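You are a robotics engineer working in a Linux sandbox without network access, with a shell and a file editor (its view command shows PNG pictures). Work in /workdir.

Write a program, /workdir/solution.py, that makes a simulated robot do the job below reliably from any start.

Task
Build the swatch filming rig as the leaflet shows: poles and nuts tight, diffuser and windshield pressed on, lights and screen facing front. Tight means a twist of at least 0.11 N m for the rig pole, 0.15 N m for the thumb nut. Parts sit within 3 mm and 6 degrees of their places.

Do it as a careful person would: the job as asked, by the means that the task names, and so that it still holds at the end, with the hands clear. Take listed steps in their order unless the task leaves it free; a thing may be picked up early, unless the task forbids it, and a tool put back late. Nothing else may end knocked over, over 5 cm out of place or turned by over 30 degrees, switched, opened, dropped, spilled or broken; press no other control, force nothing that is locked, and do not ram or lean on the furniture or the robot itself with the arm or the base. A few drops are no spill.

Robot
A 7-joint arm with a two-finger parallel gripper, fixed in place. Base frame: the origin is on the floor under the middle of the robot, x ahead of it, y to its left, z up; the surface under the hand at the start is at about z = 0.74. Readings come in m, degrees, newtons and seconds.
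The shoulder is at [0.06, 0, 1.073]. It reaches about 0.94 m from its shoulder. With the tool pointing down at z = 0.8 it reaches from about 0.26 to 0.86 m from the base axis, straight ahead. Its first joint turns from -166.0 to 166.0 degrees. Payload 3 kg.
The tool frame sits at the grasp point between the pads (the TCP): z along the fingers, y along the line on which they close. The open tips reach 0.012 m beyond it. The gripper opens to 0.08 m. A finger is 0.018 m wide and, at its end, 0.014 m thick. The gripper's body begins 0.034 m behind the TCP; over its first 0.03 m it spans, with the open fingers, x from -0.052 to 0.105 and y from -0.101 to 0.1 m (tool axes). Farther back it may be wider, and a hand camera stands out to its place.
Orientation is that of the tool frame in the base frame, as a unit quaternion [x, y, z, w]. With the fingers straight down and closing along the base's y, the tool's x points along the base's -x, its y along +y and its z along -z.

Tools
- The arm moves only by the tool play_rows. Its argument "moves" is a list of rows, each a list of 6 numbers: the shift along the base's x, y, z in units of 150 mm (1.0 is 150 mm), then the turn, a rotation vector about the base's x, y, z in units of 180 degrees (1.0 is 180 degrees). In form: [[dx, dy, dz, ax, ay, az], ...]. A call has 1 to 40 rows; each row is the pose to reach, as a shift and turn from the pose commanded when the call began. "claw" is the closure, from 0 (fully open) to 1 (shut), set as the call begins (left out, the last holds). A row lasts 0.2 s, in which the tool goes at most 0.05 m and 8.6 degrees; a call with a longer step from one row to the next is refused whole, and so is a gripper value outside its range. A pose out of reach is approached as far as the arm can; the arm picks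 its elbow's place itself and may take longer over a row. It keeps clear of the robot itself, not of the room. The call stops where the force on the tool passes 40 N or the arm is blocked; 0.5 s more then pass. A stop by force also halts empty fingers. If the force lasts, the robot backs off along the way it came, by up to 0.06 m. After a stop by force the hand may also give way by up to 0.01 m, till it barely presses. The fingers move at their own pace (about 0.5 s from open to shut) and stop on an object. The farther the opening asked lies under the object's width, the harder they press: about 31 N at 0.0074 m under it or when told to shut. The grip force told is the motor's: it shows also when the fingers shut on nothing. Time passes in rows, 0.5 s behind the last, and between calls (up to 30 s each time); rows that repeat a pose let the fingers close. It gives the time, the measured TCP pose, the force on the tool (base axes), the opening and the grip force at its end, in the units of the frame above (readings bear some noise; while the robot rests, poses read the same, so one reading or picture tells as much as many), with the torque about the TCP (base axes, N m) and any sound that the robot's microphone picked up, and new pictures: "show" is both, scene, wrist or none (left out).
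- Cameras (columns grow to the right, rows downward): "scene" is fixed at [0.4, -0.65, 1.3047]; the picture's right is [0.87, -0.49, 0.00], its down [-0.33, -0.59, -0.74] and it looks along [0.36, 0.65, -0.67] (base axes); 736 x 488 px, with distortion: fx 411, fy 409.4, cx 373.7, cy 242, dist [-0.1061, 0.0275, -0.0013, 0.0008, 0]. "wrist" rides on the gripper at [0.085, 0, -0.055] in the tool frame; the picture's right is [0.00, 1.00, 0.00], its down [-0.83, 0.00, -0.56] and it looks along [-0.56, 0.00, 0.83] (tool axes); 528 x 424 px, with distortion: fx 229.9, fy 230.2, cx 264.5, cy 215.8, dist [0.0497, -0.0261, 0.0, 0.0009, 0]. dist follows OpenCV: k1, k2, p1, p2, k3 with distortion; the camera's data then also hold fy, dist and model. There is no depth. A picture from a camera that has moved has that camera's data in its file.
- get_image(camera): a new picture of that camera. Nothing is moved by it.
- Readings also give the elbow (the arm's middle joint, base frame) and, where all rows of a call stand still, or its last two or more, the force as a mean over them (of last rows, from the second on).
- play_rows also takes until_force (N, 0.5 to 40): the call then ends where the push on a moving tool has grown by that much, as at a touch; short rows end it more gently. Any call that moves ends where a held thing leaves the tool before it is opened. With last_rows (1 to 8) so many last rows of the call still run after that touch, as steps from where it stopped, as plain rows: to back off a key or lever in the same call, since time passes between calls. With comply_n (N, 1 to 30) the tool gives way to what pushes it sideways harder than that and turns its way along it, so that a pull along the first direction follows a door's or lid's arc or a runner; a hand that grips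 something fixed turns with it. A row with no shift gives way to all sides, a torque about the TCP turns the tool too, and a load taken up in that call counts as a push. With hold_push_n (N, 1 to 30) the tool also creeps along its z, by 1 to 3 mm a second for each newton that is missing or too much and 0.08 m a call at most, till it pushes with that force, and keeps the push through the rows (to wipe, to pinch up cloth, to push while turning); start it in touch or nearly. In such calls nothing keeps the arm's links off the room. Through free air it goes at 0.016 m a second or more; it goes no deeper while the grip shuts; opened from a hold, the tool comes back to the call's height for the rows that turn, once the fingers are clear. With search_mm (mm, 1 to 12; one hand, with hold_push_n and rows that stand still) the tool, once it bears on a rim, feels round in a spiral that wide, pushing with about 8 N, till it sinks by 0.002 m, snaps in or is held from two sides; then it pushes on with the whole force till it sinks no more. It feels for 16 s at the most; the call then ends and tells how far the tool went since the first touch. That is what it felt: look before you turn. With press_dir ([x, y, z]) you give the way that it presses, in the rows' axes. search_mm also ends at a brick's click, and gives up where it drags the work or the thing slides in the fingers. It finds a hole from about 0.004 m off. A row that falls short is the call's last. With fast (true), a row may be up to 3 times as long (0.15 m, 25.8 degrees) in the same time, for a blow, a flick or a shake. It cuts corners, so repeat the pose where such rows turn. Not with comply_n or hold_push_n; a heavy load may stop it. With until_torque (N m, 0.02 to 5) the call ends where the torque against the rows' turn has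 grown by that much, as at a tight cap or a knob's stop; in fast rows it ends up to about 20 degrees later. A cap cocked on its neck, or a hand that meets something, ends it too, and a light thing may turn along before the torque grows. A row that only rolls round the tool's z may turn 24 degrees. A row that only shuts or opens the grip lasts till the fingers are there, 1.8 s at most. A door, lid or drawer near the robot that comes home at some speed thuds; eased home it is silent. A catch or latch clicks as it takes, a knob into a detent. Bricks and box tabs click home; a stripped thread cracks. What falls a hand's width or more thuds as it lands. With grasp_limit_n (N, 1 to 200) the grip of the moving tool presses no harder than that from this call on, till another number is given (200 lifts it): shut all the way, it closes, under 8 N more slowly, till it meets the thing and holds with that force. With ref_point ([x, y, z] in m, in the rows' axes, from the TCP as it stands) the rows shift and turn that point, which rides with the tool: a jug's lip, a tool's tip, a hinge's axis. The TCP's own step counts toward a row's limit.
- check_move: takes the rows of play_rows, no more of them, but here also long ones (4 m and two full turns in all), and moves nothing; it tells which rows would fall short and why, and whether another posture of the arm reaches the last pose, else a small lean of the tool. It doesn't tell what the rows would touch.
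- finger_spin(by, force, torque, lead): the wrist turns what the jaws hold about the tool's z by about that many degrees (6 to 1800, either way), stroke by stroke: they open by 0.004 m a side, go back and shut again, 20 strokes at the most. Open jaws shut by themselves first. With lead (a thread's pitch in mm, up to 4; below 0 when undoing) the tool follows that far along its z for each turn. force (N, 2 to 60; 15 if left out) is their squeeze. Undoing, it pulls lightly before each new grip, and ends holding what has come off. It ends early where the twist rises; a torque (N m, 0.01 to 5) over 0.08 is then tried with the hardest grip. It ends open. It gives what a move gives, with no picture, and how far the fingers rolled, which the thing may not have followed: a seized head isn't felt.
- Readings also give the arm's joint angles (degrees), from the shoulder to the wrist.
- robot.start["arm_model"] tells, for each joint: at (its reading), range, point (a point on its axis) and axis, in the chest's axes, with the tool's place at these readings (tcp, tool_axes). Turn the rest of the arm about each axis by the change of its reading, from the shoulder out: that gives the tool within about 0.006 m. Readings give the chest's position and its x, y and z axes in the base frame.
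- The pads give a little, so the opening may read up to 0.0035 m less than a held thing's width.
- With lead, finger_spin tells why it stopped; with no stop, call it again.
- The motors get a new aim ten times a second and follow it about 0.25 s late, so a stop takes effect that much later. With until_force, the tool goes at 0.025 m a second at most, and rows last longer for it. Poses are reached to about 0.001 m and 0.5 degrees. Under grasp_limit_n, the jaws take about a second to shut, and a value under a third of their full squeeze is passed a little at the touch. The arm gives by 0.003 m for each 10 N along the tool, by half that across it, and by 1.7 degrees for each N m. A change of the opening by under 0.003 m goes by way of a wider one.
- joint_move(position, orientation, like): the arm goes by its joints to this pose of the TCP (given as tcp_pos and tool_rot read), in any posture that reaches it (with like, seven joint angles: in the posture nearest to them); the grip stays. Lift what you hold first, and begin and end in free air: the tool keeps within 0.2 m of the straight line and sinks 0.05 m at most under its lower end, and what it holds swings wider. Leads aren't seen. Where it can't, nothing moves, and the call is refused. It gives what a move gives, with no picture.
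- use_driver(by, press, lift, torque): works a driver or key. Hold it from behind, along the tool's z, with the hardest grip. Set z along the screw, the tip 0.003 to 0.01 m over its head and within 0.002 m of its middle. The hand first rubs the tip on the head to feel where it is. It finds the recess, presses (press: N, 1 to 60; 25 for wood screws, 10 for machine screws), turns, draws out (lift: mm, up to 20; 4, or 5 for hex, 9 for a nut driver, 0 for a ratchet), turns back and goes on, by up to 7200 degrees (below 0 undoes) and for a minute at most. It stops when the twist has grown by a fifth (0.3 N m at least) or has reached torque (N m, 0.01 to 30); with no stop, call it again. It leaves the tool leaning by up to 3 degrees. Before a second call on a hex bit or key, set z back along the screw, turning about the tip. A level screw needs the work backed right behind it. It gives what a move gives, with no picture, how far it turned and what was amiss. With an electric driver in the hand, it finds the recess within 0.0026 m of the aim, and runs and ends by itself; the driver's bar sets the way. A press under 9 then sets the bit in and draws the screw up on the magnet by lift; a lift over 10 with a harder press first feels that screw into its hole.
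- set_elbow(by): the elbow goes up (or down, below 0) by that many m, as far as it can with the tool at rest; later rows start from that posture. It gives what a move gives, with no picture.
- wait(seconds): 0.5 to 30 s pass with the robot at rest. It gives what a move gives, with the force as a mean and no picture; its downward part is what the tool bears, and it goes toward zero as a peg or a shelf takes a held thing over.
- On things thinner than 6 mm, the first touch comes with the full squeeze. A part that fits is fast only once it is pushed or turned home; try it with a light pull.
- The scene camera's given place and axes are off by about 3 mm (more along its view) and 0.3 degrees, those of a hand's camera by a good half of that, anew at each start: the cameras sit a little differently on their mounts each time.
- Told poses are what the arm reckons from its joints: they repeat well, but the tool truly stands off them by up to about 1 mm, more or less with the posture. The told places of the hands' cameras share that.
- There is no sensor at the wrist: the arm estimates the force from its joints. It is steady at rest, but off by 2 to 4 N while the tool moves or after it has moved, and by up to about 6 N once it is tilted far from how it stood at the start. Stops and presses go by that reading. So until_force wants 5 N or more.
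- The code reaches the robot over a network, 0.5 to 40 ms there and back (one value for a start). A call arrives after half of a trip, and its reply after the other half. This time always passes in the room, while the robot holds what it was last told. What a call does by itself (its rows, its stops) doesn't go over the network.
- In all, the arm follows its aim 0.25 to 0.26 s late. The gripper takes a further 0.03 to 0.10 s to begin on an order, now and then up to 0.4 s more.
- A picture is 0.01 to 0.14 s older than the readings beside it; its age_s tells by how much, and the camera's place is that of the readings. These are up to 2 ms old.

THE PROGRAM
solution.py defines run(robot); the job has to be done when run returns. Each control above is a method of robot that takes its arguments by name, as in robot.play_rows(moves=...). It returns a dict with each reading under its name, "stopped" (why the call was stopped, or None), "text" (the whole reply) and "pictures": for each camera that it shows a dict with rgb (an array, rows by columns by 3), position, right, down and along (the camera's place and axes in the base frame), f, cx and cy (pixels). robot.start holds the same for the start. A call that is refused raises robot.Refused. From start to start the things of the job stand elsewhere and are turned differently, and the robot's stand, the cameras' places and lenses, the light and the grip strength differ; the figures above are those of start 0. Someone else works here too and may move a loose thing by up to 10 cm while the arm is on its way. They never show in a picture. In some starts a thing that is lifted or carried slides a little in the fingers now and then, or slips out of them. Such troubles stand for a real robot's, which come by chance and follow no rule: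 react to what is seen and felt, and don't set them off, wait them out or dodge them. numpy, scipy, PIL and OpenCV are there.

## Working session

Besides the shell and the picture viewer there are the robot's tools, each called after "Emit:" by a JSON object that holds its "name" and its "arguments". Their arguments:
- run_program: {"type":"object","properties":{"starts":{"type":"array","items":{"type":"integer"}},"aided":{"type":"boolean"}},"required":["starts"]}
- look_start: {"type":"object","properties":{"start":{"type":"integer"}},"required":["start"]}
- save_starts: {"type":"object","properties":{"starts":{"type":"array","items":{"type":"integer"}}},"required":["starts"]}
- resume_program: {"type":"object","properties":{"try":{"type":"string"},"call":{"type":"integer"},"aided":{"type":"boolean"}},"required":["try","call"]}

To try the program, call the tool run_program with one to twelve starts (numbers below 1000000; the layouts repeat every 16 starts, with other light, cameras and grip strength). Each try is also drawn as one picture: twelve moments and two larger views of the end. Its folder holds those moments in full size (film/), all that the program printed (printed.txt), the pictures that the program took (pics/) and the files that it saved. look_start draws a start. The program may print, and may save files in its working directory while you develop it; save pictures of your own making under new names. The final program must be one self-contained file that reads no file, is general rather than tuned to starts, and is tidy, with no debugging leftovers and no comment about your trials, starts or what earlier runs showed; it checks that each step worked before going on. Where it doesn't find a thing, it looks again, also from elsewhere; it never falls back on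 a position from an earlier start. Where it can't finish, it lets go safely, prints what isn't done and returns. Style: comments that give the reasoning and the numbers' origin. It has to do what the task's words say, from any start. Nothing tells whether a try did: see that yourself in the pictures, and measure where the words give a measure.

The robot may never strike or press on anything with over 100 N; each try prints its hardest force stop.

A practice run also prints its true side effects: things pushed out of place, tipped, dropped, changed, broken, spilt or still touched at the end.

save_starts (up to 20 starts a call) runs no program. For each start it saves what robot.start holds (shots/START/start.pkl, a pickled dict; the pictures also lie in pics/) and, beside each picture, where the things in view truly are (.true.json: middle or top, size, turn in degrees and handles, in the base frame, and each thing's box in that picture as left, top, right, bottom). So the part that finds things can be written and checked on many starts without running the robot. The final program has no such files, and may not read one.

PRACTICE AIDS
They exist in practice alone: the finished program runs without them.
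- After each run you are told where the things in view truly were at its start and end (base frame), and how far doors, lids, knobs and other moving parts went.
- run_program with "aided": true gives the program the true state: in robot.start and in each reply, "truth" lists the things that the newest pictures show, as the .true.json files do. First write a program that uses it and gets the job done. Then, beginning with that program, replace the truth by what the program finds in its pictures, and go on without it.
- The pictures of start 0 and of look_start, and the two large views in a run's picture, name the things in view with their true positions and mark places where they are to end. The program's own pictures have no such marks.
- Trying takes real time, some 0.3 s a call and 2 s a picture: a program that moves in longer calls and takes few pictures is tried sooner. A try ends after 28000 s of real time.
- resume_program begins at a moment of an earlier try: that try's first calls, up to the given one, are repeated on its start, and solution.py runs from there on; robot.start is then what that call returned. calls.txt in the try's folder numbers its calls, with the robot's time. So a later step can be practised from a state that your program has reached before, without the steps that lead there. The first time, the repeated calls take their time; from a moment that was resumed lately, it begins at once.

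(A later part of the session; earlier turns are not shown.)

```bash
cd /workdir; cat src/g_build.py | head -380
```

```text
# ----------------------------------------------------------------------------- looking about

HIGH = 1060.0       # at this height the fingers pass over the leaflet, the tallest thing on the table


class Workplace:
    """What is known of the things on the table, and how the arm gets about and looks at them."""

    def __init__(self, robot):
        self.robot, self.arm, self.kinematics = robot, Arm(robot), Kinematics(robot.start)
        self.mount = Mount(robot.start["pictures"]["wrist"], self.arm.pose)
        self.rig, self.loose, self.fixtures = {}, [], []
        self.borders, self.clutter, self.squeeze = [], np.zeros((0, 3)), 0
        self.held, self.width = None, 0
        self.views, self.stations, self.surveyed = [], [], False

    @property
    def foot(self):
        return self.rig["foot"]

    def bodies(self, *without):
        return [body for body in [*self.rig.values(), *self.loose, *self.fixtures] if body not in without]

    def room(self, *without, also=()):
        return Room(self.kinematics, [*self.bodies(*without), *also], self.borders, self.clutter, self.squeeze)

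    def check(self, arrived=True):
        if self.held and self.arm.gap < max(self.width - 6, 1.2):
            raise Trouble(f"the {self.held.shape.name} slipped out of the grip")
        if not arrived:
            raise Trouble(f"the arm fell short ({self.arm.reply['stopped']})")

    def move(self, pose, step=30.0, **options):
        self.check(self.arm.move(pose, step, **options))

    def swing(self, pose, posture, halvings=3):
        """Goes by the joints. A long move, or one that the arm won't make, is made in halves."""
        arm = self.arm
        if np.abs(posture - arm.joints).max() < 130:
            arrived = arm.swing(pose, posture)
            self.check(arrived or (halvings and not arm.reply["stopped"]))
            if arrived:
                return
            halvings -= 1
        middle = (arm.joints + posture) / 2
        self.swing(self.kinematics.forward(middle[None])[0][0], middle, halvings)
        self.swing(pose, posture, halvings)

    def travel(self, pose, posture, *shunned):
        arm, room = self.arm, self.room(also=shunned)
        posture = self.kinematics.follow(pose, posture)[0][0]
        stops = room.route(arm.pose, arm.joints, pose, posture, round(arm.gap), self.held)
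        if stops is None:
            raise Trouble("there is no clear way for the arm")
        for stop in stops:
            self.swing(*stop)

    def look(self):
        picture = self.robot.get_image(camera="wrist")["pictures"]["wrist"]
        riders = [Body(hand_in_view(round(self.arm.gap)), np.eye(4))] + [self.held] * bool(self.held)
        return View(picture, self.mount, self.arm.pose, [Body(b.shape, self.arm.pose @ b.pose) for b in riders])

    def look_again(self, body, views, **options):
        """One more picture of a body, from another side."""
        target = thinned(body.points, body.shape.radius / 2)
        stop = self.room().viewpoint(target, views, round(self.arm.gap), self.bodies(body), **options)
        if stop:
            self.travel(*stop)
        return self.look()

    def look_round(self, spot, height=HIGH):
        """Four pictures a quarter turn apart, from as nearly over a spot as reach and room allow."""
        shoulder, room, views = self.kinematics.shoulder, self.room(), []
        spot = spot * (X + Y) + height * Z
        handy = shoulder + 450 * unit((self.foot.middle - shoulder) * (X + Y) if self.rig else X)
        places = [spot + part * (handy - spot) * (X + Y) + up * Z for part in spread(0, 1, 0.1) for up in range(0, 200, 30)]
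        places.sort(key=lambda place: norm(place - spot))
        rolls = self.kinematics.limits[:, 6].mean() + np.array([-135, -45, 45, 135])
        for roll in rolls[::1 if self.arm.joints[6] < rolls.mean() else -1]:
            poses = np.array([shift(place) @ turn(Z, bearing(place - shoulder) - roll) @ DOWN for place in places])
            postures, ease = self.kinematics.inverse(poses)
            usable = (ease > 0.6) & (room.clearance(poses, postures, round(self.arm.gap), self.held) >= AMPLE)
            if usable.any():
                self.travel(poses[usable.argmax()], postures[usable.argmax()])
                views.append(self.look())
        return views

    def look_further(self):
        station = self.stations.pop(0)
        self.views += self.look_round(station, max(station[2], HIGH))

    def sight(self, kind, others, props=(), enough=1.0):
        """Finds a thing (with any holder), looking from further stations until it shows well enough."""
        sightings = []
        while True:
            rating, found = Search(self.views, self.borders, self.fixtures[:1]).find(kind, others, props)
            if found:
                # Pictures from afar lower the rating, but bear it out by singling out the same place.
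                sightings.append((rating, found[0].middle))
                rating = max(rated for rated, place in sightings if norm(place - found[0].middle) < 8)
            # With few pictures a look-alike is easily taken for it.
            if rating > min(enough, SURE if self.stations and len(self.views) < 12 else SEEN):
                return found
            if not self.stations:
                raise Trouble(f"the {kind.name} is nowhere to be seen")
            self.look_further()

    def find_part(self, kind):
        holders = [body for body in self.fixtures if any(body.shape is rest.holder for rest in kind.rests)]
        part, *holder = self.sight(kind, self.bodies(*holders), self.bodies() * self.surveyed)
        self.loose.append(part)
        if holder:
            self.fixtures = [body for body in self.fixtures if body not in holders] + holder
        return part

    def find_missing(self):
        """Finds the parts still wanted, the showy ones first, so that they aren't taken for the pale ones."""
        known = Counter(body.shape for body in self.bodies() + [self.held] * bool(self.held))
        wanted = Counter(step.kind for step in STEPS) - known
        return [self.find_part(kind) for kind in (RING_LIGHT, BAR, PHONE, FILL_LIGHT, FILTER, NUT, WINDSHIELD, MICROPHONE,
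                                                  REMOTE, BATTERY, POLE, DIFFUSER) for _ in range(wanted[kind])]

    def examine(self, part):
        """Looks closely at a part that may have fallen, and finds it anew in those pictures."""
        for _ in range(3):
            close = [self.look()]
            for _ in range(2):
                close.append(self.look_again(part, close))
            self.views += close[1:]
            self.loose.remove(part)
            part, before = self.find_part(part.shape), part
            if norm(part.middle - before.middle) < 25:
                break
        # The windshield can't stand on its dome.
        if part.shape.telltale is not None and not (part.shape is WINDSHIELD and part.pose[2, 2] > 0.9):
            part.pose = right_way_up(part, close[1:])

    def stations_along_table(self):
        right, back = turn(Z, bearing(self.fixtures[0].pose[:3, 0]))[:3, :2].T
        return [self.fixtures[0].pose[:3, 3] + x * right - y * back
                for x, y in ((-280, 200), (230, 150), (480, 230), (0, 380), (0, 80), (350, 420), (-300, 420), (450, 0))]

    def survey(self):
        """Finds the foot, the leaflet, the table's edges and the parts, and calibrates the camera."""
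        scene, self.rig, self.loose, self.fixtures = self.robot.start["pictures"]["scene"], {}, [], []
        self.arm.move_by(max(HIGH - self.arm.pose[2, 3], 0) * Z, gap=FULL_GAP)
        self.views = [View(scene, Mount(scene, np.eye(4)), np.eye(4))]
        # Until the walls are known, the hand only goes over its own start and over the foot, which lies ahead.
        self.stations, self.borders = [self.arm.pose[:3, 3] + up * Z for up in (0, 100, 200)], [(-X, -150)]
        self.look_further()
        # Before calibration the pictures agree poorly, but nothing else is as large and dark as the foot.
        self.rig["foot"], = self.sight(FOOT, [], enough=0.3)
        over_foot = self.look_round(self.foot.middle)
        self.views = self.views[1:] + over_foot
        self.rig["foot"], = self.sight(FOOT, [], enough=0.3)
        calibrate([self.foot], over_foot)

        self.stations.insert(0, self.arm.pose[:3, 3] + 150 * Z)
        picture, = self.sight(LEAFLET_PICTURE, self.bodies())
        leaflet = Body(LEAFLET, picture.pose)
        fit([picture, leaflet], self.views, (2, 2, 1, 0, 0, 1.5), self.bodies())
        self.fixtures, self.borders = [leaflet], table_borders(self.views, leaflet, self.foot)
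        self.stations = self.stations_along_table()
        for _ in range(3):
            self.look_further()
        self.find_missing()
        self.clutter = other_things(self.views, self.bodies(), self.borders)

        # Pictures from two heights tell the camera's place from its tilt; close ones also tell the foot's front.
        self.views = self.look_round(self.foot.middle, 900)
        before = self.foot.middle
        self.find_rig()
        calibrate([self.foot], self.views + over_foot * bool(norm(self.foot.middle - before) < 6))
        self.surveyed = True

    def seen_again(self, body):
        """A body as the newest pictures show it; None if it isn't about where it was."""
        now, others = Body(body.shape, body.pose), self.bodies(body)
        views = [view for view in best_views(body, self.views, others, 4) if self.in_plain_view(body, view, 520)]
        return None if views and settle([now], views, others, reversed_worth=1 - 0.2 * self.surveyed) < SEEN else now

    def in_plain_view(self, body, view, reach):
        return norm(view.eye - body.middle) < reach and view.sees(body.points[:30], self.bodies(body)).mean() > 0.6

    def find_rig(self):
        self.move_rig((self.seen_again(self.foot) or self.sight(FOOT, self.bodies(*self.rig.values()))[0]).pose)

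    def move_rig(self, pose):
        """Takes the foot to have this pose, and all that is on it to have gone along."""
        if self.surveyed and dot(pose[:3, 0], self.foot.pose[:3, 0]) < 0:
            # Once parts hide its pockets, the foot looks alike either way round.
            pose = pose @ turn(Z, 180)
        change = pose @ inv(self.foot.pose)
        for body in self.rig.values():
            body.pose = change @ body.pose

    def take_stock(self, near):
        """Checks where the things about a spot are, and finds any that are missing."""
        self.views, self.stations = [], [near, *self.stations_along_table()]
        self.look_further()
        self.find_rig()
        self.loose = list(filter(None, map(self.seen_again, self.loose)))
        for part in self.find_missing():
            self.examine(part)

    def confirm(self, body, view):
        """Checks that a body shows where it is expected."""
        def rating(by):
            return rate(Body(body.shape, nudged(body.pose, 0, by * Z, body.middle)), [view], self.bodies(body), NEARBY).max()

        # The phone's outline doesn't tell its screen from its back.
        if self.in_plain_view(body, view, 400) and rating(0) < max(GONE, body.shape is PHONE and rating(180) / 1.3):
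            raise Trouble(f"the {body.shape.name} doesn't show as it was thought to stand")

    def lean_on_rig(self, name, views):
        """How a part leans on the rig, as a turn about its own axes. One that doesn't show there is given up."""
        part = self.rig[name]
        leans = [0 * Z] + [RING_LEAN * axis for axis in (X, -X, Z, -Z) if part.shape is RING_LIGHT]
        group = [body for body in self.rig.values() if body is part or body.shape is DIFFUSER and leans[1:]]
        others = self.bodies(*group)

        def rating(lean, shown):
            bodies = [Body(body.shape, leaning(part.pose, lean) @ inv(part.pose) @ body.pose) for body in group]
            fit(bodies, shown, (1.5,) * 6, others)
            return rate(bodies[0], shown, others + bodies)[0]

        shown = best_views(part, [view for view in views if norm(view.eye - part.middle) < 450], others, 3)
        for looks in range(3):
            ratings = [rating(lean, shown) for lean in leans]
            self.note("on", (name, ratings, len(shown)))
            if max(ratings) > GONE:
                return leans[np.argmax(ratings)]
            views.append(self.look_again(part, views))
            shown = views[-looks - 1:]
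        self.rig = {name: body for name, body in self.rig.items() if body not in group}
        raise Trouble(f"the {name} isn't in its place")


# ----------------------------------------------------------------------------- the work

# Distances and directions by which a part is tried beside its measured place; the fits have 0.5 mm of play.
PECKS = [(0, 0)] + [(0.9, by) for by in (0, 180, 60, 240, 120, 300)] + [
    (1.8, by + back) for by in (0, 30, 150, 60, 120, 90) for back in (0, 180)]


def leaning(ring, lean):
    """The ring light's pose once it has tipped about its peg."""
    lever = (RING_PEG_END - PEG_LENGTH / 2) * Y
    return ring @ shift(-lever) @ turn(lean) @ shift(lever)


class Builder(Workplace):
    def __init__(self, robot):
        super().__init__(robot)
        self.seats, self.rig_views, self.hand_views, self.laid_aside = {"foot": np.eye(4)}, [], [], []
        self.hanging = False        # whether the diffuser is yet to be pressed on
        self.untight = []           # parts that were screwed on without the twist being felt to rise

    def approach(self, part, plan):
        """Brings the open fingers to a part, measuring it anew at each stage."""
        arm = self.arm

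        def tool(back=0.0, up=0.0):
            return shift(up * Z) @ part.pose @ plan.tool @ shift(-back * Z)

        def measure(view):
            self.confirm(part, view)
            views.append(view)
            turnable, propped = yaw_sector(part.shape, part.pose[2, :3]) > 90, askew(part.pose) > 0.002
            fit([part], views, (3, 3, 0.4 + propped, 2 * propped, 2 * propped, 4 * turnable), self.bodies())

        views, foreseen = [], self.look()
        foreseen.carrier, foreseen.covers = tool(BACK_OFF), [Body(hand_in_view(round(arm.gap)), tool(BACK_OFF))]
        measure(self.look_again(part, [foreseen]))
        arm.stay(gap=plan.gap)
        self.travel(tool(BACK_OFF, 50), plan.posture)
        measure(self.look())
        self.move(tool(BACK_OFF), 17)
        measure(self.look())
        arm.move(tool(), 4, until_force=8)
        try:
            self.check(norm(difference(arm.pose, tool())[0]) < 2.5)
            measure(self.look())
        except Trouble:
            self.back_off()
            raise
        arm.move(tool())

    def back_off(self):
        """Draws the fingers back and lifts them; returns the pictures from on the way."""
        self.arm.move(self.arm.aim @ shift(-BACK_OFF * Z), 13)
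        views = [self.look()]
        self.arm.move_by(50 * Z)
        return views + [self.look()]

    def let_go(self):
        self.held = None
        self.arm.stay(gap=opening(self.width))
        return self.back_off()

    def shove(self, body, plan):
        arm = self.arm
        self.approach(body, plan)
        start = arm.pose
        # The heavy foot judders, which stops the arm; fingers that rise as they go don't add to its weight.
        rise = 12 * (body.shape is FOOT) * Z
        for _ in range(4):
            if arm.move(shift(plan.way + rise) @ start, 1.5, until_force=30):
                break
        body.pose = shift(difference(start, arm.pose)[0] * (X + Y) - 7 * unit(plan.way)) @ body.pose
        arm.move_by(-5 * unit(plan.way))
        self.back_off()
        self.rig_views = []
        self.take_stock(body.middle)

    def pick(self, part, plan):
        arm, self.width = self.arm, plan.gap - 2 * SLACK
        self.approach(part, plan)
        if part.points[:, 2].max() < TABLE + 6:
            # The tips only get hold of so low an edge if they are right down on the table.
            arm.move_by(-4 * Z, 0.8, until_force=5)
        for _ in range(3):
            # A stop by force halts the fingers too.
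            if arm.stay(2, gap=0, grasp_limit_n=60):
                break
        if not max(plan.width - 4.5, 1.2) < arm.gap < plan.width + 3.5:
            gap = arm.gap
            self.let_go()
            raise Trouble(f"the fingers shut to {gap:.1f} mm on the {part.shape.name}")
        # The pads centre and align the part; it keeps only its errors within their plane.
        error = inv(arm.pose) @ part.pose @ plan.tool
        self.held = Body(part.shape, shift(error[:3, 3] * (X + Z)) @ turn(rotvec(error) * Y) @ inv(plan.grasp))
        self.width = max(plan.width, arm.gap)
        self.loose.remove(part)
        self.hand_views, arm.snapped = [self.look()], False
        self.move(shift(35 * Z) @ arm.aim, 9)
        if part.shape is MICROPHONE:
            self.measure_held([self.look()])

    def measure_held(self, views):
        """Finds how the held part sits in the hand; returns whether it has slid."""
        held, earlier = self.held, self.hand_views
        downs = [-view.carrier[2, :3] for view in (earlier[0], views[0])]
        slide = slide_in_hand(held, earlier[0].from_hand(), [view.from_hand() for view in views],
                              downs[:1 + (angle(*downs) > 20)])
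        self.hand_views = earlier + views if slide is None else views
        if slide is not None:
            held.pose = slide @ held.pose
        if held.shape is MICROPHONE:
            upper = Body(Shape(*MICROPHONE.solids[1:]), held.pose)
            views = [view.from_hand() for view in self.hand_views]
            fit([upper], views, (1, 0.5, 1, 0.2, 1, 0.2))
            held.pose = held.pose @ turn(Z, peg_turn(upper, views))
            self.note("peg", Body(MICROPHONE, self.arm.pose @ held.pose))
        return slide is not None

    def aim_at(self, goal):
        """Of the turns in which the held part fits its goal, the handiest: its cost, pose and the arm's posture."""
        goals = goal @ self.held.shape.alike
        # It may sit 1 mm deeper in the hand than planned, and is then let go that much higher.
        costs, postures = self.room().costs(shift(Z) @ goals @ inv(self.held.pose), opening(self.width))
        # A first stroke with the whole of the wrist's roll before it gets a thread well started.
        costs += postures[:, 6] / 2000
        return costs.min(), goals[costs.argmin()], postures[costs.argmin()]

    def bring(self, goal, out, height):
        """Carries the held part to a height off its goal; returns the goal as turned, and the last pictures."""
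        for _ in range(3):
            cost, goal, posture = self.aim_at(goal)
            if np.isinf(cost):
                raise Trouble(f"the {self.held.shape.name} can't be placed as it is held")
            # The last stretch is straight; it is cut short where the arm's reach ends.
            stretch = np.array([shift((height + by) * out) @ goal @ inv(self.held.pose) for by in range(35, -1, -5)])
            first = stretch[np.minimum(self.kinematics.follow(stretch, posture)[1], 0.25).argmax()]
            self.travel(first, posture)
            views = [self.look()]
            self.arm.move(stretch[-1], 5, until_force=8)
            self.check()
```

```bash
cd /workdir; cat src/g_build.py | tail -n +381
```

```text
            views.append(self.look())
            if not self.measure_held(views):
                return goal, views
            self.arm.move(first, 9)
        raise Trouble(f"the {self.held.shape.name} keeps sliding in the fingers")

    def measure_rig(self):
        """Brings the whole rig into line with the pictures taken since it was last touched."""
        self.move_rig(shift(*self.foot.pose[:2, 3], TABLE) @ turn(Z, bearing(self.foot.pose[:3, 0])))
        fit(list(self.rig.values()), self.rig_views, (3, 3, 0.4, 0, 0, 2), self.bodies())

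    def goal_of(self, step):
        # The diffuser is brought before the ring light, clear of the groove.
        return self.foot.pose @ step.seat @ shift(8 * (step.kind is DIFFUSER) * Z)

    def put_on(self, step):
        """Takes the held part to its seat on the rig, fastens it and checks that it stays there."""
        out = -self.foot.pose[:3, 1] if step.kind is DIFFUSER else Z
        goal, views = self.bring(self.goal_of(step), out, step.entry + 12)
        seat = inv(self.foot.pose) @ goal
        self.confirm(self.foot, views[0])
        self.rig_views += views
        self.measure_rig()
        guides = [self.rig[name] for name in step.guides]
        fit(guides, self.rig_views, (0.5, 0.5, 0.1, 0, 0, 0.5), self.bodies(), widths=(1.5, 1.2, 1))
        goal = guides[0].pose @ inv(self.seats[step.guides[0]]) @ seat
        if step.kind is DIFFUSER:
            return self.hang_diffuser(goal)
        try:
            self.insert(step, goal)
        except Trouble:
            self.arm.move_by((step.entry + 15) * Z, 4)
            raise
        if step.torque:
            self.screw(step, goal)
        self.rig_views = self.let_go()
        self.rig[step.name], self.seats[step.name] = Body(step.kind, goal), seat
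        self.rig_views.append(self.look_again(self.rig[step.name], self.rig_views))
        if step.torque:
            foot = Body(FOOT, self.foot.pose)
            settle([foot], self.rig_views, self.bodies(self.foot))
            self.move_rig(foot.pose)
        self.measure_rig()
        self.note("left", goal)
        self.lean_on_rig(step.name, self.rig_views)

    def insert(self, step, goal):
        """Lowers the held part into its seat, or onto the start of its thread."""
        arm, seated = self.arm, goal @ inv(self.held.pose)

        def lower(force):
            arm.move_by((seated[2, 3] - 6 - arm.aim[2, 3]) * Z, 1.2, until_force=force)
            self.check()
            self.note("down", goal)
            return (arm.pose @ self.held.pose - goal)[2, 3]

        # A part that lands on the rim or jams is tried again a little to the side; sliding it would drag the rig.
        rim_height, tries = step.entry, [(*peck, 0) for peck in PECKS]
        if step.kind is MICROPHONE:
            # Its peg goes in if it is turned right to about 7 degrees.
            tries[7:7] = [(0, 0, twist) for twist in (17, -17, 25, -25)]
            tries[1:1] = [(0, 0, twist) for twist in (8, -8)]
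        jams = []
        for radius, direction, twist in tries:
            aside = radius * turn(Z, direction)[:3, :3] @ np.cross(Z, seated[:3, 1])
            arm.move_by((seated[2, 3] + rim_height + 2.5 - arm.aim[2, 3]) * Z, 4)
            self.move(nudged(seated, aside + (rim_height + 2.5) * Z, twist * Z, goal[:3, 3]), 4)
            height = lower(6)
            if height > rim_height - 1.3:
                rim_height = max(rim_height, height - 1)
                continue
            if step.torque:
                return
            for force in (10, 18):
                short = lower(force) - rim_height + step.entry
                # It is also home if it stops twice at one height, well inside: then it has slid in the fingers.
                bottomed = short < min(step.entry - 4, 14) and any(abs(short - jam) < 0.8 for jam in jams)
                if arm.snapped if step.kind is WINDSHIELD else short < 2.5 or bottomed:
                    return
            jams.append(short)
            if len(jams) == 3:
                break
        raise Trouble(f"the {step.name} didn't go in")

    def hang_diffuser(self, before):
        """Leans the ring light back with the diffuser, and leaves that standing in its groove.

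        It can't be pressed home so: the ring light tips at 1 N, and the catch takes 3 N.
        """
        arm, ring = self.arm, self.rig["ring light"].pose
        hold = shift(DIFFUSER_RADIUS * Y) @ turn(Z, bearing((inv(ring) @ before)[:3, 0])) @ inv(self.held.pose)

        def tool(height, tilt, beyond=1.5):
            # Leant a little beyond its rest, the ring light presses back on the diffuser.
            lower_edge = leaning(ring, -(RING_LEAN + beyond) * X) @ shift(0, height - DIFFUSER_RADIUS, RING_FACE + 0.5)
            return lower_edge @ turn(X, tilt) @ hold

        # The lower edge goes in first and is let down till it bears, which centres it in the groove.
        self.move(shift(3 * Z) @ before @ inv(self.held.pose), 3)
        self.move(tool(3, 8), 1.2)
        arm.move(tool(-7, 8), 0.8, until_force=5)
        height = (hold @ inv(tool(0, 0)) @ arm.pose @ inv(hold))[1, 3]
        self.note("down", before)
        if not arm.reply["stopped"]:
            arm.move_by(50 * ring[:3, 2] + 8 * Z, 3)
            raise Trouble("the diffuser didn't catch in the groove")
        # It is laid flat; then the ring light is eased onto its rest, lest it spring forward when let go.
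        self.check(arm.play([tool(height + 0.3, tilt) for tilt in spread(0, 8, 0.5)[::-1]]
                            + [tool(height + 0.3, 0, beyond) for beyond in spread(-0.5, 1.5, 0.25)[::-1]]))
        self.held, self.hanging = None, True
        self.rig["diffuser"] = Body(DIFFUSER, ring @ shift(RING_FACE * Z))
        arm.stay(3, gap=opening(self.width))
        self.rig_views = []
        for _ in range(2):
            arm.move_by(35 * ring[:3, 2], 4)
            self.rig_views.append(self.look())

    def press_diffuser(self):
        """Pinches the hanging diffuser and the ring light together until the catch is heard."""
        for side in (0, 35, -35):
            if self.right_ring(self.lean_on_rig("ring light", self.rig_views), side) < RING_FACE + GROOVE + 2:
                del self.rig["diffuser"]
                raise Trouble("the diffuser has fallen off the ring light")
            if self.arm.snapped:
                self.hanging = False
                return
        raise Trouble("the diffuser didn't snap on")

    def right_ring(self, lean, side=0):
        """Pinches the ring light's rim from above, stands it upright and seats it; returns the width pinched."""
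        arm, ring = self.arm, self.rig["ring light"]
        upright, gap = ring.pose, 45
        both = [body for body in self.rig.values() if body.shape in (RING_LIGHT, DIFFUSER)]
        round_by, flips = np.array(list(itertools.product(range(-60, 61, 15), (0, 180)))).T
        grasps = np.array([turn(Z, by) @ shift(0, 52, 14) @ turn(X, 90) @ turn(Z, flip) for by, flip in zip(round_by, flips)])
        costs, postures = self.room(*both).costs(leaning(upright, lean) @ grasps, gap)
        best = (costs + np.abs(round_by - side) / 30).argmin()
        if np.isinf(costs[best]):
            raise Trouble("the hand can't get at the ring light's rim")
        path = [leaning(upright, share * lean) @ grasps[best] for share in np.linspace(1, 0, 18)]
        arm.stay(gap=gap)
        self.travel(path[0] @ shift(-60 * Z), postures[best], Body(RING_LIGHT, leaning(upright, lean)))
        try:
            self.move(path[0], 5)
            arm.stay(2, gap=0, grasp_limit_n=60)
            width = arm.gap
            self.check(arm.play(path))
            arm.move_by(-6 * Z, 1, until_force=6)
        finally:
            arm.stay(2, gap=gap)
            self.rig_views = self.back_off()
        return width

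    def screw(self, step, goal):
        """Turns the held part until it is tight: in long strokes if the hand has room to sweep all round."""
        arm, home = self.arm, self.arm.aim
        poses = np.array([home @ turn(Z, by) for by in range(0, 360, 10)])
        postures = self.kinematics.follow(poses, arm.joints)[0]
        roomy = self.room().clearance(poses, postures, opening(self.width)).min() > 4
        # The threads go down by 1 mm a turn.
        stroke, depth = 720 if roomy else 40, (home @ self.held.pose - goal)[2, 3]
        for turns in np.arange(0, depth + 10, stroke / 360):
            # A weak grip slips before it has a good margin over the twist needed; then a small one has to do.
            margin, force = (0.08, 20) if turns < depth + 2 else (0.06 if turns < depth + 4 else 0.03, 60)
            stopped = arm.spin(stroke, step.torque + margin, force)
            self.note("spin", home @ self.held.pose)
            if "torque asked for" in str(stopped):
                return
            # The hand wanders from stroke to stroke, and drags the rig along.
            roll = bearing((inv(home) @ arm.aim)[:3, 0]) if roomy else 0
            arm.move(shift(-min(turns + stroke / 360, depth) * Z) @ home @ turn(Z, roll))
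        self.untight.append(step.name)

    def set_down(self, target):
        kind = self.held.shape
        target, _ = self.bring(target, Z, 8)
        self.arm.move(shift(-0.5 * Z) @ target @ inv(self.held.pose), 1, until_force=5)
        self.check()
        self.note("set", target)
        self.let_go()
        if askew(target) > 0.1:
            self.take_stock(target[:3, 3])
        else:
            self.loose.append(Body(kind, target))

    def put_away(self):
        """Sets what is held, or still hangs in the fingers, down on a free spot."""
        kind, room = self.held.shape, self.room()
        if self.arm.gap < 1.2:
            self.held = None
            return
        if self.arm.gap < self.width - 6:
            # It has slid down to a thinner end, such as a pole's stud.
            top = Body(kind, self.arm.pose @ self.held.pose).points[:, 2].max()
            self.held.pose = inv(self.arm.pose) @ shift((self.arm.pose[2, 3] - top) * Z) @ self.arm.pose @ self.held.pose
            self.width = self.arm.gap
        for ups in (kind.steady, [rest.up for rest in kind.rests]):
            targets = [shift(*spot, 0) @ turn(Z, yaw) @ kind.resting(up)
                       for spot in room.free_spots(kind.radius) for up in ups for yaw in range(0, 360, 30)]
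            options = [self.aim_at(target)[:2] for target in targets if room.box_gaps(target[None], kind)[0].min() > 12]
            cost, target = min(options, key=lambda option: option[0], default=(np.inf, None))
            if np.isfinite(cost):
                return self.set_down(target)
        raise Trouble(f"there is no place to set the {kind.name} down")

    def make_room_for_screwing(self):
        """Shoves the foot by a few cm if the hand can't stand upright over both its studs."""
        def cost_at(pose):
            return sum(room.grasp_costs(step.kind, pose @ step.seat, False, True)[0].min() for step in STEPS if step.torque)

        room = self.room(self.foot)
        if cost_at(self.foot.pose) > 2 * AWKWARD:
            plan = plan_shove(room, self.foot, cost_at, 40)
            if plan.cost < cost_at(self.foot.pose):
                self.shove(self.foot, plan)

    def plan_clearing(self, step, part):
        """The best plan to lay aside a neighbour that keeps the hand from a part or its place, and the neighbour."""
        goal, options = self.goal_of(step), [(Plan(), None)]
        for other in self.loose:
            near = min(norm(other.middle - spot) for spot in (part.middle, goal[:3, 3])) < 150 + other.shape.radius
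            if near and other is not part and other.shape not in self.laid_aside:
                onward = plan_transfer(self.room(part, other), part, goal, bool(step.torque)).cost
                if np.isfinite(onward):
                    its = next(its for its in STEPS if its.kind is other.shape and its.name not in self.rig)
                    plan = plan_transfer(self.room(other), other, self.goal_of(its), bool(its.torque),
                                         self.room().free_spots(other.shape.radius))
                    options.append((plan._replace(cost=plan.cost + onward), other))
        return min(options, key=lambda option: option[0].cost)

    def plan_next(self, steps):
        """The next move towards the first of a panel's steps that can be taken without much bother."""
        for self.squeeze in (0, 2, 4):
            options = []
            for step in steps:
                options += [(plan_transfer(self.room(part), part, self.goal_of(step), bool(step.torque)), step, part)
                            for part in self.loose if part.shape is step.kind]
                plan, chosen, part = min(options, key=lambda option: option[0].cost)
                if plan.cost < 5 * AWKWARD:
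                    break
            if np.isfinite(plan.cost):
                return plan, chosen, part
            plan, neighbour = self.plan_clearing(chosen, part)
            if np.isfinite(plan.cost):
                self.laid_aside.append(neighbour.shape)
                return plan, chosen, neighbour
        # The part may not be where and as it is thought to be.
        self.loose.remove(part)
        self.take_stock(part.middle)
        raise Trouble(f"the hand can't get at the {chosen.name} or its place")

    def advance(self, steps):
        plan, step, part = self.plan_next(steps)
        if plan.way is not None:
            return self.shove(part, plan)
        self.pick(part, plan)
        return self.put_on(step) if plan.target is None else self.set_down(plan.target)

    def inspect(self, views):
        """Checks that all that was put on the rig is still there, and that the ring light stands upright."""
        for name in [name for name in self.rig if name not in ("foot", "diffuser")]:
            lean = self.lean_on_rig(name, views)
            if lean.any():
                self.right_ring(lean)
                raise Trouble("the ring light was leaning")

    def recover(self):
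        """Frees the hand and finds out how things stand now."""
        near, self.rig_views = self.arm.pose[:3, 3], []
        if self.held:
            self.put_away()
        self.arm.stay(gap=FULL_GAP)
        self.take_stock(near)
        self.inspect(self.views)

    def steps_left(self):
        return [step for step in STEPS if step.name not in self.rig or step.kind is DIFFUSER and self.hanging]

    def build(self):
        """Works through the leaflet; gives up after several failures with no part gained in between."""
        failures, troubled = Counter(), False
        for _ in range(8 * len(STEPS)):
            try:
                if not self.surveyed:
                    self.survey()
                elif troubled:
                    self.recover()
                if self.hanging and "diffuser" in self.rig:
                    self.press_diffuser()
                troubled, left = False, self.steps_left()
                if not left:
                    for name in ("foot", "cross bar", "ring light"):
                        self.rig_views.append(self.look_again(self.rig[name], self.rig_views or self.views))
                    self.inspect(self.rig_views)
                    return self.park()
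                if len(left) == len(STEPS):
                    self.make_room_for_screwing()
                self.advance([step for step in left if PANEL_OF[step.name] == PANEL_OF[left[0].name]])
            except Trouble as trouble:
                failures[len(self.rig)] += 1
                if failures[len(self.rig)] > 6:
                    raise
                print(f"Trying again: {trouble}.")
                troubled = True
        raise Trouble("the work doesn't get on")

    def park(self):
        """Takes the hand up, a good way over the finished rig."""
        toward = turn(Z, bearing(self.arm.pose[:3, 3] - self.kinematics.shoulder))
        pose = shift(*self.kinematics.shoulder[:2], HIGH + 180) @ toward @ shift(420 * X) @ DOWN
        self.travel(pose, self.kinematics.inverse(pose)[0][0])

    def give_up(self):
        """Leaves nothing in the hand: a part that fits nowhere is let go as low as the hand can sink."""
        if self.held:
            try:
                self.put_away()
            except Trouble:
                self.arm.move_by((TABLE + 15 - self.arm.aim[2, 3]) * Z, 4, until_force=6)
                self.let_go()


def run(robot):
    builder = Builder(robot)
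    try:
        builder.build()
        print("All parts are on the rig.")
    except (Trouble, robot.Refused) as trouble:
        left = ", ".join(step.name for step in builder.steps_left()) or "the last check"
        print(f"Stopping, as {trouble}. Not done: {left}.")
        builder.give_up()
    for name in builder.untight:
        print(f"Not done: the {name} wasn't felt to come tight.")
```

```bash
cd /workdir; cat src/e_plan.py
```

```text
# ----------------------------------------------------------------------------- planning

SLACK = 6.0         # room between each open finger and the part
BACK_OFF = 25.0     # the last stretch of an approach runs along the fingers
AMPLE = 25.0        # more clearance than this earns nothing
AWKWARD = 3.0       # a pick that costs more than this has little room or is near a joint's end
REGRASP = 3.0       # the cost of having to take hold of a part once more
LOW = 40.0          # things lower than this pass under the hand's body, and don't topple if shoved
CHANCE = np.random.default_rng(0)

Grasps = namedtuple("Grasps", "poses width cost")
# What to do next with a part. tool: the hand's pose in the part's frame when it comes to it with
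# that gap. Then it either shoves the part a way, or holds it at grasp and takes it to the rig,
# or to a target on the table if there is one.
Plan = namedtuple("Plan", "cost tool gap posture way grasp width target", defaults=[np.inf] + [None] * 7)


def opening(width):
    return int(min(FULL_GAP, round(width + 2 * SLACK)))


@functools.cache
def grasps_of(kind):
    """Tool poses in a part's frame: every grip from all round its closing axis, at several depths."""
    pad = np.array([(x, 0, z) for x in spread(-8, 8, 2) for z in spread(-5, 11, 2)])
    found = []
    for grip in kind.grips:
        sides = [side for across in (Z, np.cross(Z, grip.axis)) for side in (across, -across)]
        poses = []
        for tilt, anchor in itertools.product(np.arange(0, 360, 7.5), grip.anchors):
            ahead = turn(grip.axis, tilt)[:3, 2]
            lifts = [0 * Z] + [by * up for up in sides if dot(up, ahead) < -0.55 for by in (3, 6, 9, 10.5, 12)]
            for lift, closing in itertools.product(lifts, (grip.axis, -grip.axis)):
                poses.append(shift(anchor + lift - 3 * ahead))
                poses[-1][:3, :3] = np.stack([np.cross(closing, ahead), closing, ahead], 1)
        poses = np.array(poses)
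        hand = hand_shape(round(grip.width))
        poses = poses[gaps_to(poses, hand.bounds[2:], kind.points).min(1) > 1.9]
        poses = poses[carry_each(poses, hand.corners[:16])[:, 2].min(1) > kind.sunk]
        pressed = [kind.distance(carry_each(poses, pad + side * (grip.width / 2 - 1.2) * Y).transpose(0, 2, 1)) < 0
                   for side in (-1, 1)]
        cover = np.min(np.sum(pressed, 2), 0)
        cover = cover / cover.max()
        found += [(pose, grip.width, grip.cost + kind.dislike(pose) + 3 * (1 - share) ** 2)
                  for pose, share in zip(poses, cover) if share > 0.25]
    return Grasps(*map(np.array, zip(*found)))


def above_table(poses, gap):
    return (poses[..., 2, :3] @ hand_shape(gap).corners.T).min(-1) + poses[..., 2, 3] > TABLE + 1.2


def grasps_on_table(kind, up):
    """Which of a part's grasps are level and clear of the table while it has the given axis up."""
    poses = kind.resting(up) @ kind.alike[:, None] @ grasps_of(kind).poses
    return ((np.abs(poses[..., 2, 1]) < 0.05) & above_table(poses, 0)).any(0)


def gaps_to(poses, bounds, points):
    """How far the points keep from each of the boxes that ride on each pose (up to a few cm)."""
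    gaps = np.full((len(poses), len(bounds)), 2 * AMPLE, np.float32)
    middles, halves = bounds.mean(1).astype(np.float32), (bounds[:, 1] - bounds[:, 0]).astype(np.float32) / 2
    points = points.astype(np.float32)
    for first in range(0, len(poses), 24):
        part = poses[first:first + 24]
        back = inv(part).astype(np.float32)
        centres, extents = carry_each(part, middles), np.abs(part[:, :3, :3]) @ halves.T + AMPLE + 6
        lows, highs = (centres - extents).min(0).T, (centres + extents).max(0).T
        for k, (middle, half) in enumerate(zip(middles, halves)):
            near = points[((points > lows[k]) & (points < highs[k])).all(1)]
            if len(near):
                excess = np.abs(carry_each(back, near) - middle[:, None]) - half[:, None]
                gaps[first:first + 24, k] = outside(excess.transpose(0, 2, 1)).min(1)
    return gaps


def thinned(points, step):
    return points[np.unique((points // step).astype(int), axis=0, return_index=True)[1]]


class Room:
    """What the arm has to keep clear of: the table, the bodies on it and the walls.

    squeeze: by how much the usual safety margins are cut, for a tight spot.
    """

    def __init__(self, kinematics, bodies, borders, clutter=np.zeros((0, 3)), squeeze=0):
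        # Any border of the table is taken for a wall, unless the robot stands beyond it.
        self.kinematics, self.borders, self.squeeze = kinematics, borders, squeeze
        self.walls = [(normal, offset) for normal, offset in borders if offset > 0]
        points = np.concatenate([body.points for body in bodies] + [clutter])
        self.points = thinned(points[np.argsort(-points[:, 2])], 5)

    def box_gaps(self, poses, shape):
        corners = carry_each(poses, shape.corners).reshape(len(poses), 3, -1, 8)
        gaps = gaps_to(poses, shape.bounds, self.points)
        for normal, offset in self.walls:
            gaps = np.minimum(gaps, offset - np.einsum("c,ncbk->nbk", normal, corners).max(2))
        return gaps, corners[:, 2].min(2) - TABLE

    def clearance(self, poses, postures, gap, held=None):
        """The room to spare about hand and arm, after allowing for how well each bit is known."""
        gaps, heights = self.box_gaps(poses, hand_shape(gap))
        # The fingers are near what was measured, so less will do for them, and least under their tips.
        beside = gaps_to(shift(8 * Z) @ poses, hand_shape(gap).bounds[:4], self.points)
        spare = [3 * beside.min(1) - 4, 25 * (np.minimum(gaps, heights)[:, :4].min(1) - 1.2),
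                 gaps[:, 4:].min(1) - 6, 2.5 * heights[:, 4:].min(1) - 10]
        centres, radii = self.kinematics.balls(postures)
        high = self.points[self.points[:, 2] > (centres[..., 2] - radii).min() - AMPLE]
        if len(high):
            spare.append((KDTree(high).query(centres, distance_upper_bound=100)[0] - radii).min(1))
        spare += [(offset - centres @ normal - radii).min(1) for normal, offset in [(-Z, -TABLE), *self.walls]]
        if held is not None:
            spare.append(np.min(self.box_gaps(poses @ held.pose, held.shape), (0, 2)) - 2)
        return np.minimum(np.min(spare, 0) + self.squeeze, AMPLE)

    def costs(self, poses, gap):
        """How awkward it is to open or shut the fingers at each pose, and the postures for it."""
        costs, postures = np.full(len(poses), np.inf), np.zeros((len(poses), 7))
        tilt = angle(poses[:, :3, 2], -Z)
        left = np.flatnonzero((tilt < 95) & above_table(poses, gap))
        if len(left):
            postures[left], ease = self.kinematics.inverse(poses[left])
            left, ease = left[ease > 0.2], ease[ease > 0.2]
        spare = np.full(len(left), AMPLE)
        for back, up in ((0, 0), (BACK_OFF, 0), (BACK_OFF, 50)):
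            if len(left):
                there = shift(up * Z) @ poses[left] @ shift(-back * Z)
                near, easy = self.kinematics.follow(there, postures[left])
                ease, spare = np.minimum(ease, easy), np.minimum(spare, self.clearance(there, near, gap))
                keep = (ease > 0.2) & (spare > 0)
                left, ease, spare = left[keep], ease[keep], spare[keep]
        if len(left):
            camera_low = np.maximum(-poses[left, 2, 0], 0)
            costs[left] = (4 * (1 - np.minimum(ease, 1)) ** 2 + 4 * (1 - spare / AMPLE) ** 3 + 6 * np.exp(-spare / 3)
                           + 0.5 * (tilt[left] / 45) ** 2 + camera_low + (postures[left, 4] / 115) ** 4)
        return costs, postures

    def grasp_costs(self, kind, pose, loose, upright=False, span=0, wanted=True):
        """For each grasp of a part at a pose: its cost, and the best tool pose and posture among those alike."""
        grasps = grasps_of(kind)
        poses = pose @ kind.alike[:, None] @ grasps.poses
        costs, postures = np.full(poses.shape[:2], np.inf), np.zeros(poses.shape[:2] + (7,))
        usable = (np.abs(poses[..., 2, 1]) * loose < 0.05 + askew(pose)) & wanted
        if upright:
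            usable &= (poses[..., 2, 2] < -0.999) & (norm(grasps.poses[:, :2, 3]) < 0.1)
        for width in set(grasps.width):
            chosen = usable & (grasps.width == width)
            costs[chosen], postures[chosen] = self.costs(poses[chosen], opening(max(width, span)))
        # A part that is held far from its middle may swivel between the pads.
        costs += np.abs(np.cross(poses[..., :3, 3] - carry(pose, kind.middle), poses[..., :3, 1])[..., 2]) / 60
        best = costs.argmin(0), np.arange(costs.shape[1])
        return costs[best] + grasps.cost / 2, poses[best], postures[best]

    def headroom(self, spots):
        """How far it is from each spot to the nearest thing that isn't low."""
        return KDTree(self.points[self.points[:, 2] > TABLE + LOW, :2]).query(spots[..., :2])[0]

    def free_spots(self, radius, count=3):
        """Roomy places on the table at a handy distance, the best first."""
        spots = np.mgrid[-200:900:20, -900:900:20].reshape(2, -1).T.astype(float)
        distance = norm(spots - self.kinematics.shoulder[:2])
        free = KDTree(self.points[:, :2]).query(spots)[0]
        inside = np.min([offset - spots @ normal[:2] for normal, offset in self.borders], 0)
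        worth = np.minimum(free, radius + 40) + np.minimum(self.headroom(spots), 190) / 2 - np.abs(distance - 560) / 3
        worth += np.minimum(inside, 130)
        worth[(inside < radius + 25) | (free < 0.6 * radius + 15) | (free > 200) | (distance < 360)] = -np.inf
        chosen = []
        while len(chosen) < count and np.isfinite(worth.max()):
            chosen.append(spots[worth.argmax()])
            worth[norm(spots - chosen[-1]) < 110] = -np.inf
        return chosen

    def viewpoint(self, target, views, gap, others, elevations=(35, 55)):
        """The tool pose and posture from which a look at some points adds most to the given views."""
        last, middle = views[-1], target.mean(0)
        eye = carry(inv(last.carrier), last.eye)
        sideways = unit(np.cross(middle - self.kinematics.shoulder, Z))
        poses = np.array([
            shift(middle - distance * (turn(Z, yaw) @ turn(Y, elevation))[:3, 0]) @ turn(sideways, outward)
            @ turn(Z, yaw + askew) @ turn(Y, min(elevation - 45, 0)) @ DOWN @ shift(-eye)
            for distance, elevation, yaw, askew, outward
            in itertools.product((150, 200, 260, 340), elevations, range(0, 360, 20), (-25, 0, 25), (0, 25))])

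        def knowledge(eyes):
            # Left and right edges check each other, so a picture tells most about the sideways direction.
            level = unit(np.cross(eyes - middle, Z))
            axes = np.stack([level, np.cross(level, unit(eyes - middle)) / 2.5], 2)
            return axes @ axes.transpose(0, 2, 1) / (100 + norm(eyes - middle))[:, None, None] ** 2

        eyes = carry_each(poses, eye[None])[..., 0]
        known = knowledge(np.array([view.eye for view in views])).sum(0)
        shown = last.sees(carry(last.carrier, carry_each(inv(poses), target).transpose(0, 2, 1)), margin=15).mean(1)
        costs = np.log(np.einsum("nii->n", inv(known + knowledge(eyes))[:, :2, :2])) + 4 * (1 - shown)
        postures, ease = self.kinematics.inverse(poses)
        costs += 2 * (1 - np.minimum(ease, 1)) ** 2 + np.abs(postures[:, 4]) / 200
        best = np.inf, None
        for k in np.argsort(costs):
            if costs[k] < best[0] and ease[k] > 0.2 and self.clearance(poses[[k]], postures[[k]], gap)[0] >= AMPLE:
                hidden = np.any([other.blocks(eyes[k], target + 5 * unit(eyes[k] - target), 0) for other in others], 0)
                best = min(best, (costs[k] + 4 * hidden.mean(), k))
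        return None if best[1] is None else (poses[best[1]], postures[best[1]])

    def route(self, start, start_posture, end, end_posture, gap, held=None):
        """The lowest clear way between two poses, as (pose, posture) stops for moves by the joints."""
        def raised(pose, posture, level):
            inward = unit((self.kinematics.shoulder - pose[:3, 3]) * (X + Y))
            poses = np.array([shift((level - pose[2, 3]) * Z + by * inward) @ pose for by in (0, 30, 60, 100, -50)])
            postures, ease = self.kinematics.follow(poses, posture)
            return [(p, q) for p, q, e in zip(poses, postures, ease) if e > 0.15 and level > pose[2, 3] + 10][:1]

        def strayed(posture):
            """Up to three stops, each the nearest to the free air overhead of some picked at random about the last."""
            overhead = (start[:3, 3] + end[:3, 3] + self.kinematics.shoulder) / 3 * (X + Y) + (TABLE + 560) * Z
            for _ in range(CHANCE.integers(4)):
                postures = np.clip(posture + CHANCE.uniform(-25, 25, (20, 7)), *self.kinematics.limits + [[10], [-10]])
                postures[:, 3] = np.clip(postures[:, 3], 60, 155)
                poses = self.kinematics.forward(postures)[0]
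                best = norm(poses[:, :3, 3] - overhead).argmin()
                posture = postures[best]
                yield poses[best], posture

        def ways():
            for level in np.arange(min(start[2, 3], end[2, 3]), TABLE + 560, 40):
                yield *raised(start, start_posture, level), *raised(end, end_posture, level)
            # Near a joint's end the hand can't rise as it stands; then stops are picked at random.
            for _ in range(200 * (best[1] is None)):
                yield *strayed(start_posture), *reversed([*strayed(end_posture)])

        best = -np.inf, None
        for way in ways():
            stops = [(start, start_posture), *way, (end, end_posture)]
            path = np.concatenate([np.linspace(a, b, 2 + int(np.abs((b - a) / [1, 1, 2, 1, 3, 3, 6]).max() / 1.2))
                                   for (_, a), (_, b) in zip(stops, stops[1:])])
            poses = self.kinematics.forward(path)[0]
            spare = self.clearance(poses, path, gap, held)
            # Near its ends a way can't have more room than the ends have.
            wanted = np.min([np.full(len(path), AMPLE - 5)] + [
                spare[k] - 3 + 0.15 * norm(poses[:, :3, 3] - poses[k, :3, 3]) for k in (0, -1)], 0)
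            margin = (spare - wanted).min()
            if margin >= 0:
                return stops[1:]
            if margin > best[0] and spare.min() > min(spare[0], spare[-1], 3) - 3:
                best = margin, stops[1:]
        return best[1]


def cheapest(plans):
    return min(plans, key=lambda plan: plan.cost, default=Plan())


def plan_transfer(room, part, goal, upright, spots=None):
    """The first move on the cheapest way to a goal.

    The way leads over the table if no grasp suits both ends, or if spots are given for that.
    """
    kind, grasps = part.shape, grasps_of(part.shape)
    place = room.grasp_costs(kind, goal, False, upright)[0]
    picks = [(0, *room.grasp_costs(kind, part.pose, True))]
    if picks[0][1].min() > AWKWARD:
        picks += [(span, *room.grasp_costs(kind, part.pose @ by, True, span=span)) for by, span in kind.rough]
    easiest = min(pick[1].min() for pick in picks)

    def transfers(onward, target):
        for (nudge, _), (span, costs, poses, postures) in zip([(np.eye(4), 0), *kind.rough], picks):
            # The fingers turn a part more surely by its flat sides than by its ends.
            costs = costs + onward + bool(span) * np.where(grasps.width > grasps.width.min(), 5, 1)
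            k = costs.argmin()
            yield Plan(costs[k], inv(part.pose) @ poses[k], opening(max(grasps.width[k], span)), postures[k], None,
                       inv(part.pose @ nudge) @ poses[k], grasps.width[k], target)

    best, stages = next(transfers(place, None)) if spots is None else Plan(), []
    spots = room.free_spots(kind.radius) if spots is None else spots
    # The axis that is up as the part is let go, and as it is taken again. One that has fallen over may have to
    # be turned round as it lies; so near the table the hand can't tip it fully, and lets it fall the rest.
    now, ways = part.pose[2, :3].round(), [(up, up, 1.5) for up in kind.steady]
    if now[2] < 1:
        ways += [(unit(up + np.tan(np.radians(by)) * side), up, 1.5) for up, by, side in kind.tips if up[2] > now[2]]
        ways += [(now, now, 2 * REGRASP)] * all((now != up).any() for up in kind.steady)
    for spot, (left, up, reluctance) in itertools.product(spots, ways):
        if best.cost <= easiest + place.min() + REGRASP + reluctance + len(stages) / 8:
            continue
        # Only those grasps are worked out that lead here, or on from here.
        come = [grasps_on_table(kind, other) for _, other, _ in ways if (other != up).any()]
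        come += [costs < min(costs.min() + 2, np.sort(costs)[60]) if (up == now).all() else costs < np.inf
                 for _, costs, _, _ in picks]
        go = [place < np.inf] + [grasps_on_table(kind, other) for other, rest, _ in ways if (rest != up).any()]
        for yaw in range(0, 360 // (len(kind.alike) if abs(left[2]) == 1 else 1), 30):
            pose, rest = (shift(*spot, 0) @ turn(Z, yaw) @ kind.resting(axis) for axis in (left, up))
            if room.box_gaps(pose[None], kind)[0].min() > 12:
                stages.append((pose, room.grasp_costs(kind, pose, True, wanted=np.any(come, 0))[0],
                               room.grasp_costs(kind, rest, True, wanted=np.any(go, 0))[0]))
        # What it costs to get the part to its goal from each grasp, with one more change of grip each round.
        to_go = place
        for _ in range(3):
            options = [(leave + REGRASP + (take + to_go).min(), pose) for pose, leave, take in stages]
            to_go = np.min([place] + [onward for onward, _ in options], 0)
        best = cheapest([best] + [plan for option in options for plan in transfers(*option)])
    if easiest > AWKWARD + REGRASP and part.points[:, 2].max() < TABLE + LOW:
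        def cost_at(pose):
            # Even where it still can't be gripped, it is better off farther from the tall things.
            gain = np.diff([room.headroom(carry(at, kind.middle)) for at in (part.pose, pose)])[0]
            return min(room.grasp_costs(kind, pose, True)[0].min(), 40 - gain / 5 if gain > 5 else np.inf)

        shove = plan_shove(room, part, cost_at, 80)
        best = cheapest([best, shove._replace(cost=shove.cost + REGRASP + place.min())])
    return best


def plan_shove(room, body, cost_at, farthest):
    """The best way to shove a body along the table, given the cost of working with it at a pose."""
    def room_at(way):
        return Body(body.shape, shift(way) @ body.pose).distance(room.points).min()

    points, up, plans = body.points - body.middle, body.pose[2, :3], []
    for by in range(0, 360, 90 if yaw_sector(body.shape, up) else 30):
        # Two fingers apart, square to a face, keep the body from turning.
        yaw = turn(Z, bearing(body.pose[:3, np.abs(up).argmin()]) + by)
        ahead, across = yaw[:3, :2].T
        gap = int(min(FULL_GAP, 0.4 * np.ptp(points @ across)))
        face = body.middle * (X + Y) + (points @ ahead).min() * ahead + (TABLE + 7) * Z
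        leads, leans, flips = np.array(list(itertools.product((5, 7, 10, 14), range(-30, 21, 10), (0, 180)))).T
        poses = np.array([shift(face - (9 + lead) * ahead) @ yaw @ turn(Y, lean) @ turn(Z, flip) @ DOWN @ shift(-12 * Z)
                          for lead, lean, flip in zip(leads, leans, flips)])
        costs, postures = Room(room.kinematics, [body], room.borders, room.points, room.squeeze).costs(poses, gap)
        for length in range(10, farthest + 1, 10):
            way = length * ahead
            if np.isinf(costs.min()) or room_at(way) < min(room_at(0 * way), 3) or not within(
                    room.borders, body.points + way, 10).all():
                break
            both = np.maximum(costs, room.costs(shift(way) @ poses, gap)[0]) + leads / 100
            k = both.argmin()
            plans.append(Plan(both[k] + length / 50 + cost_at(shift(way) @ body.pose), inv(body.pose) @ poses[k], gap,
                              postures[k], way + leads[k] * ahead))
    return cheapest(plans)
```

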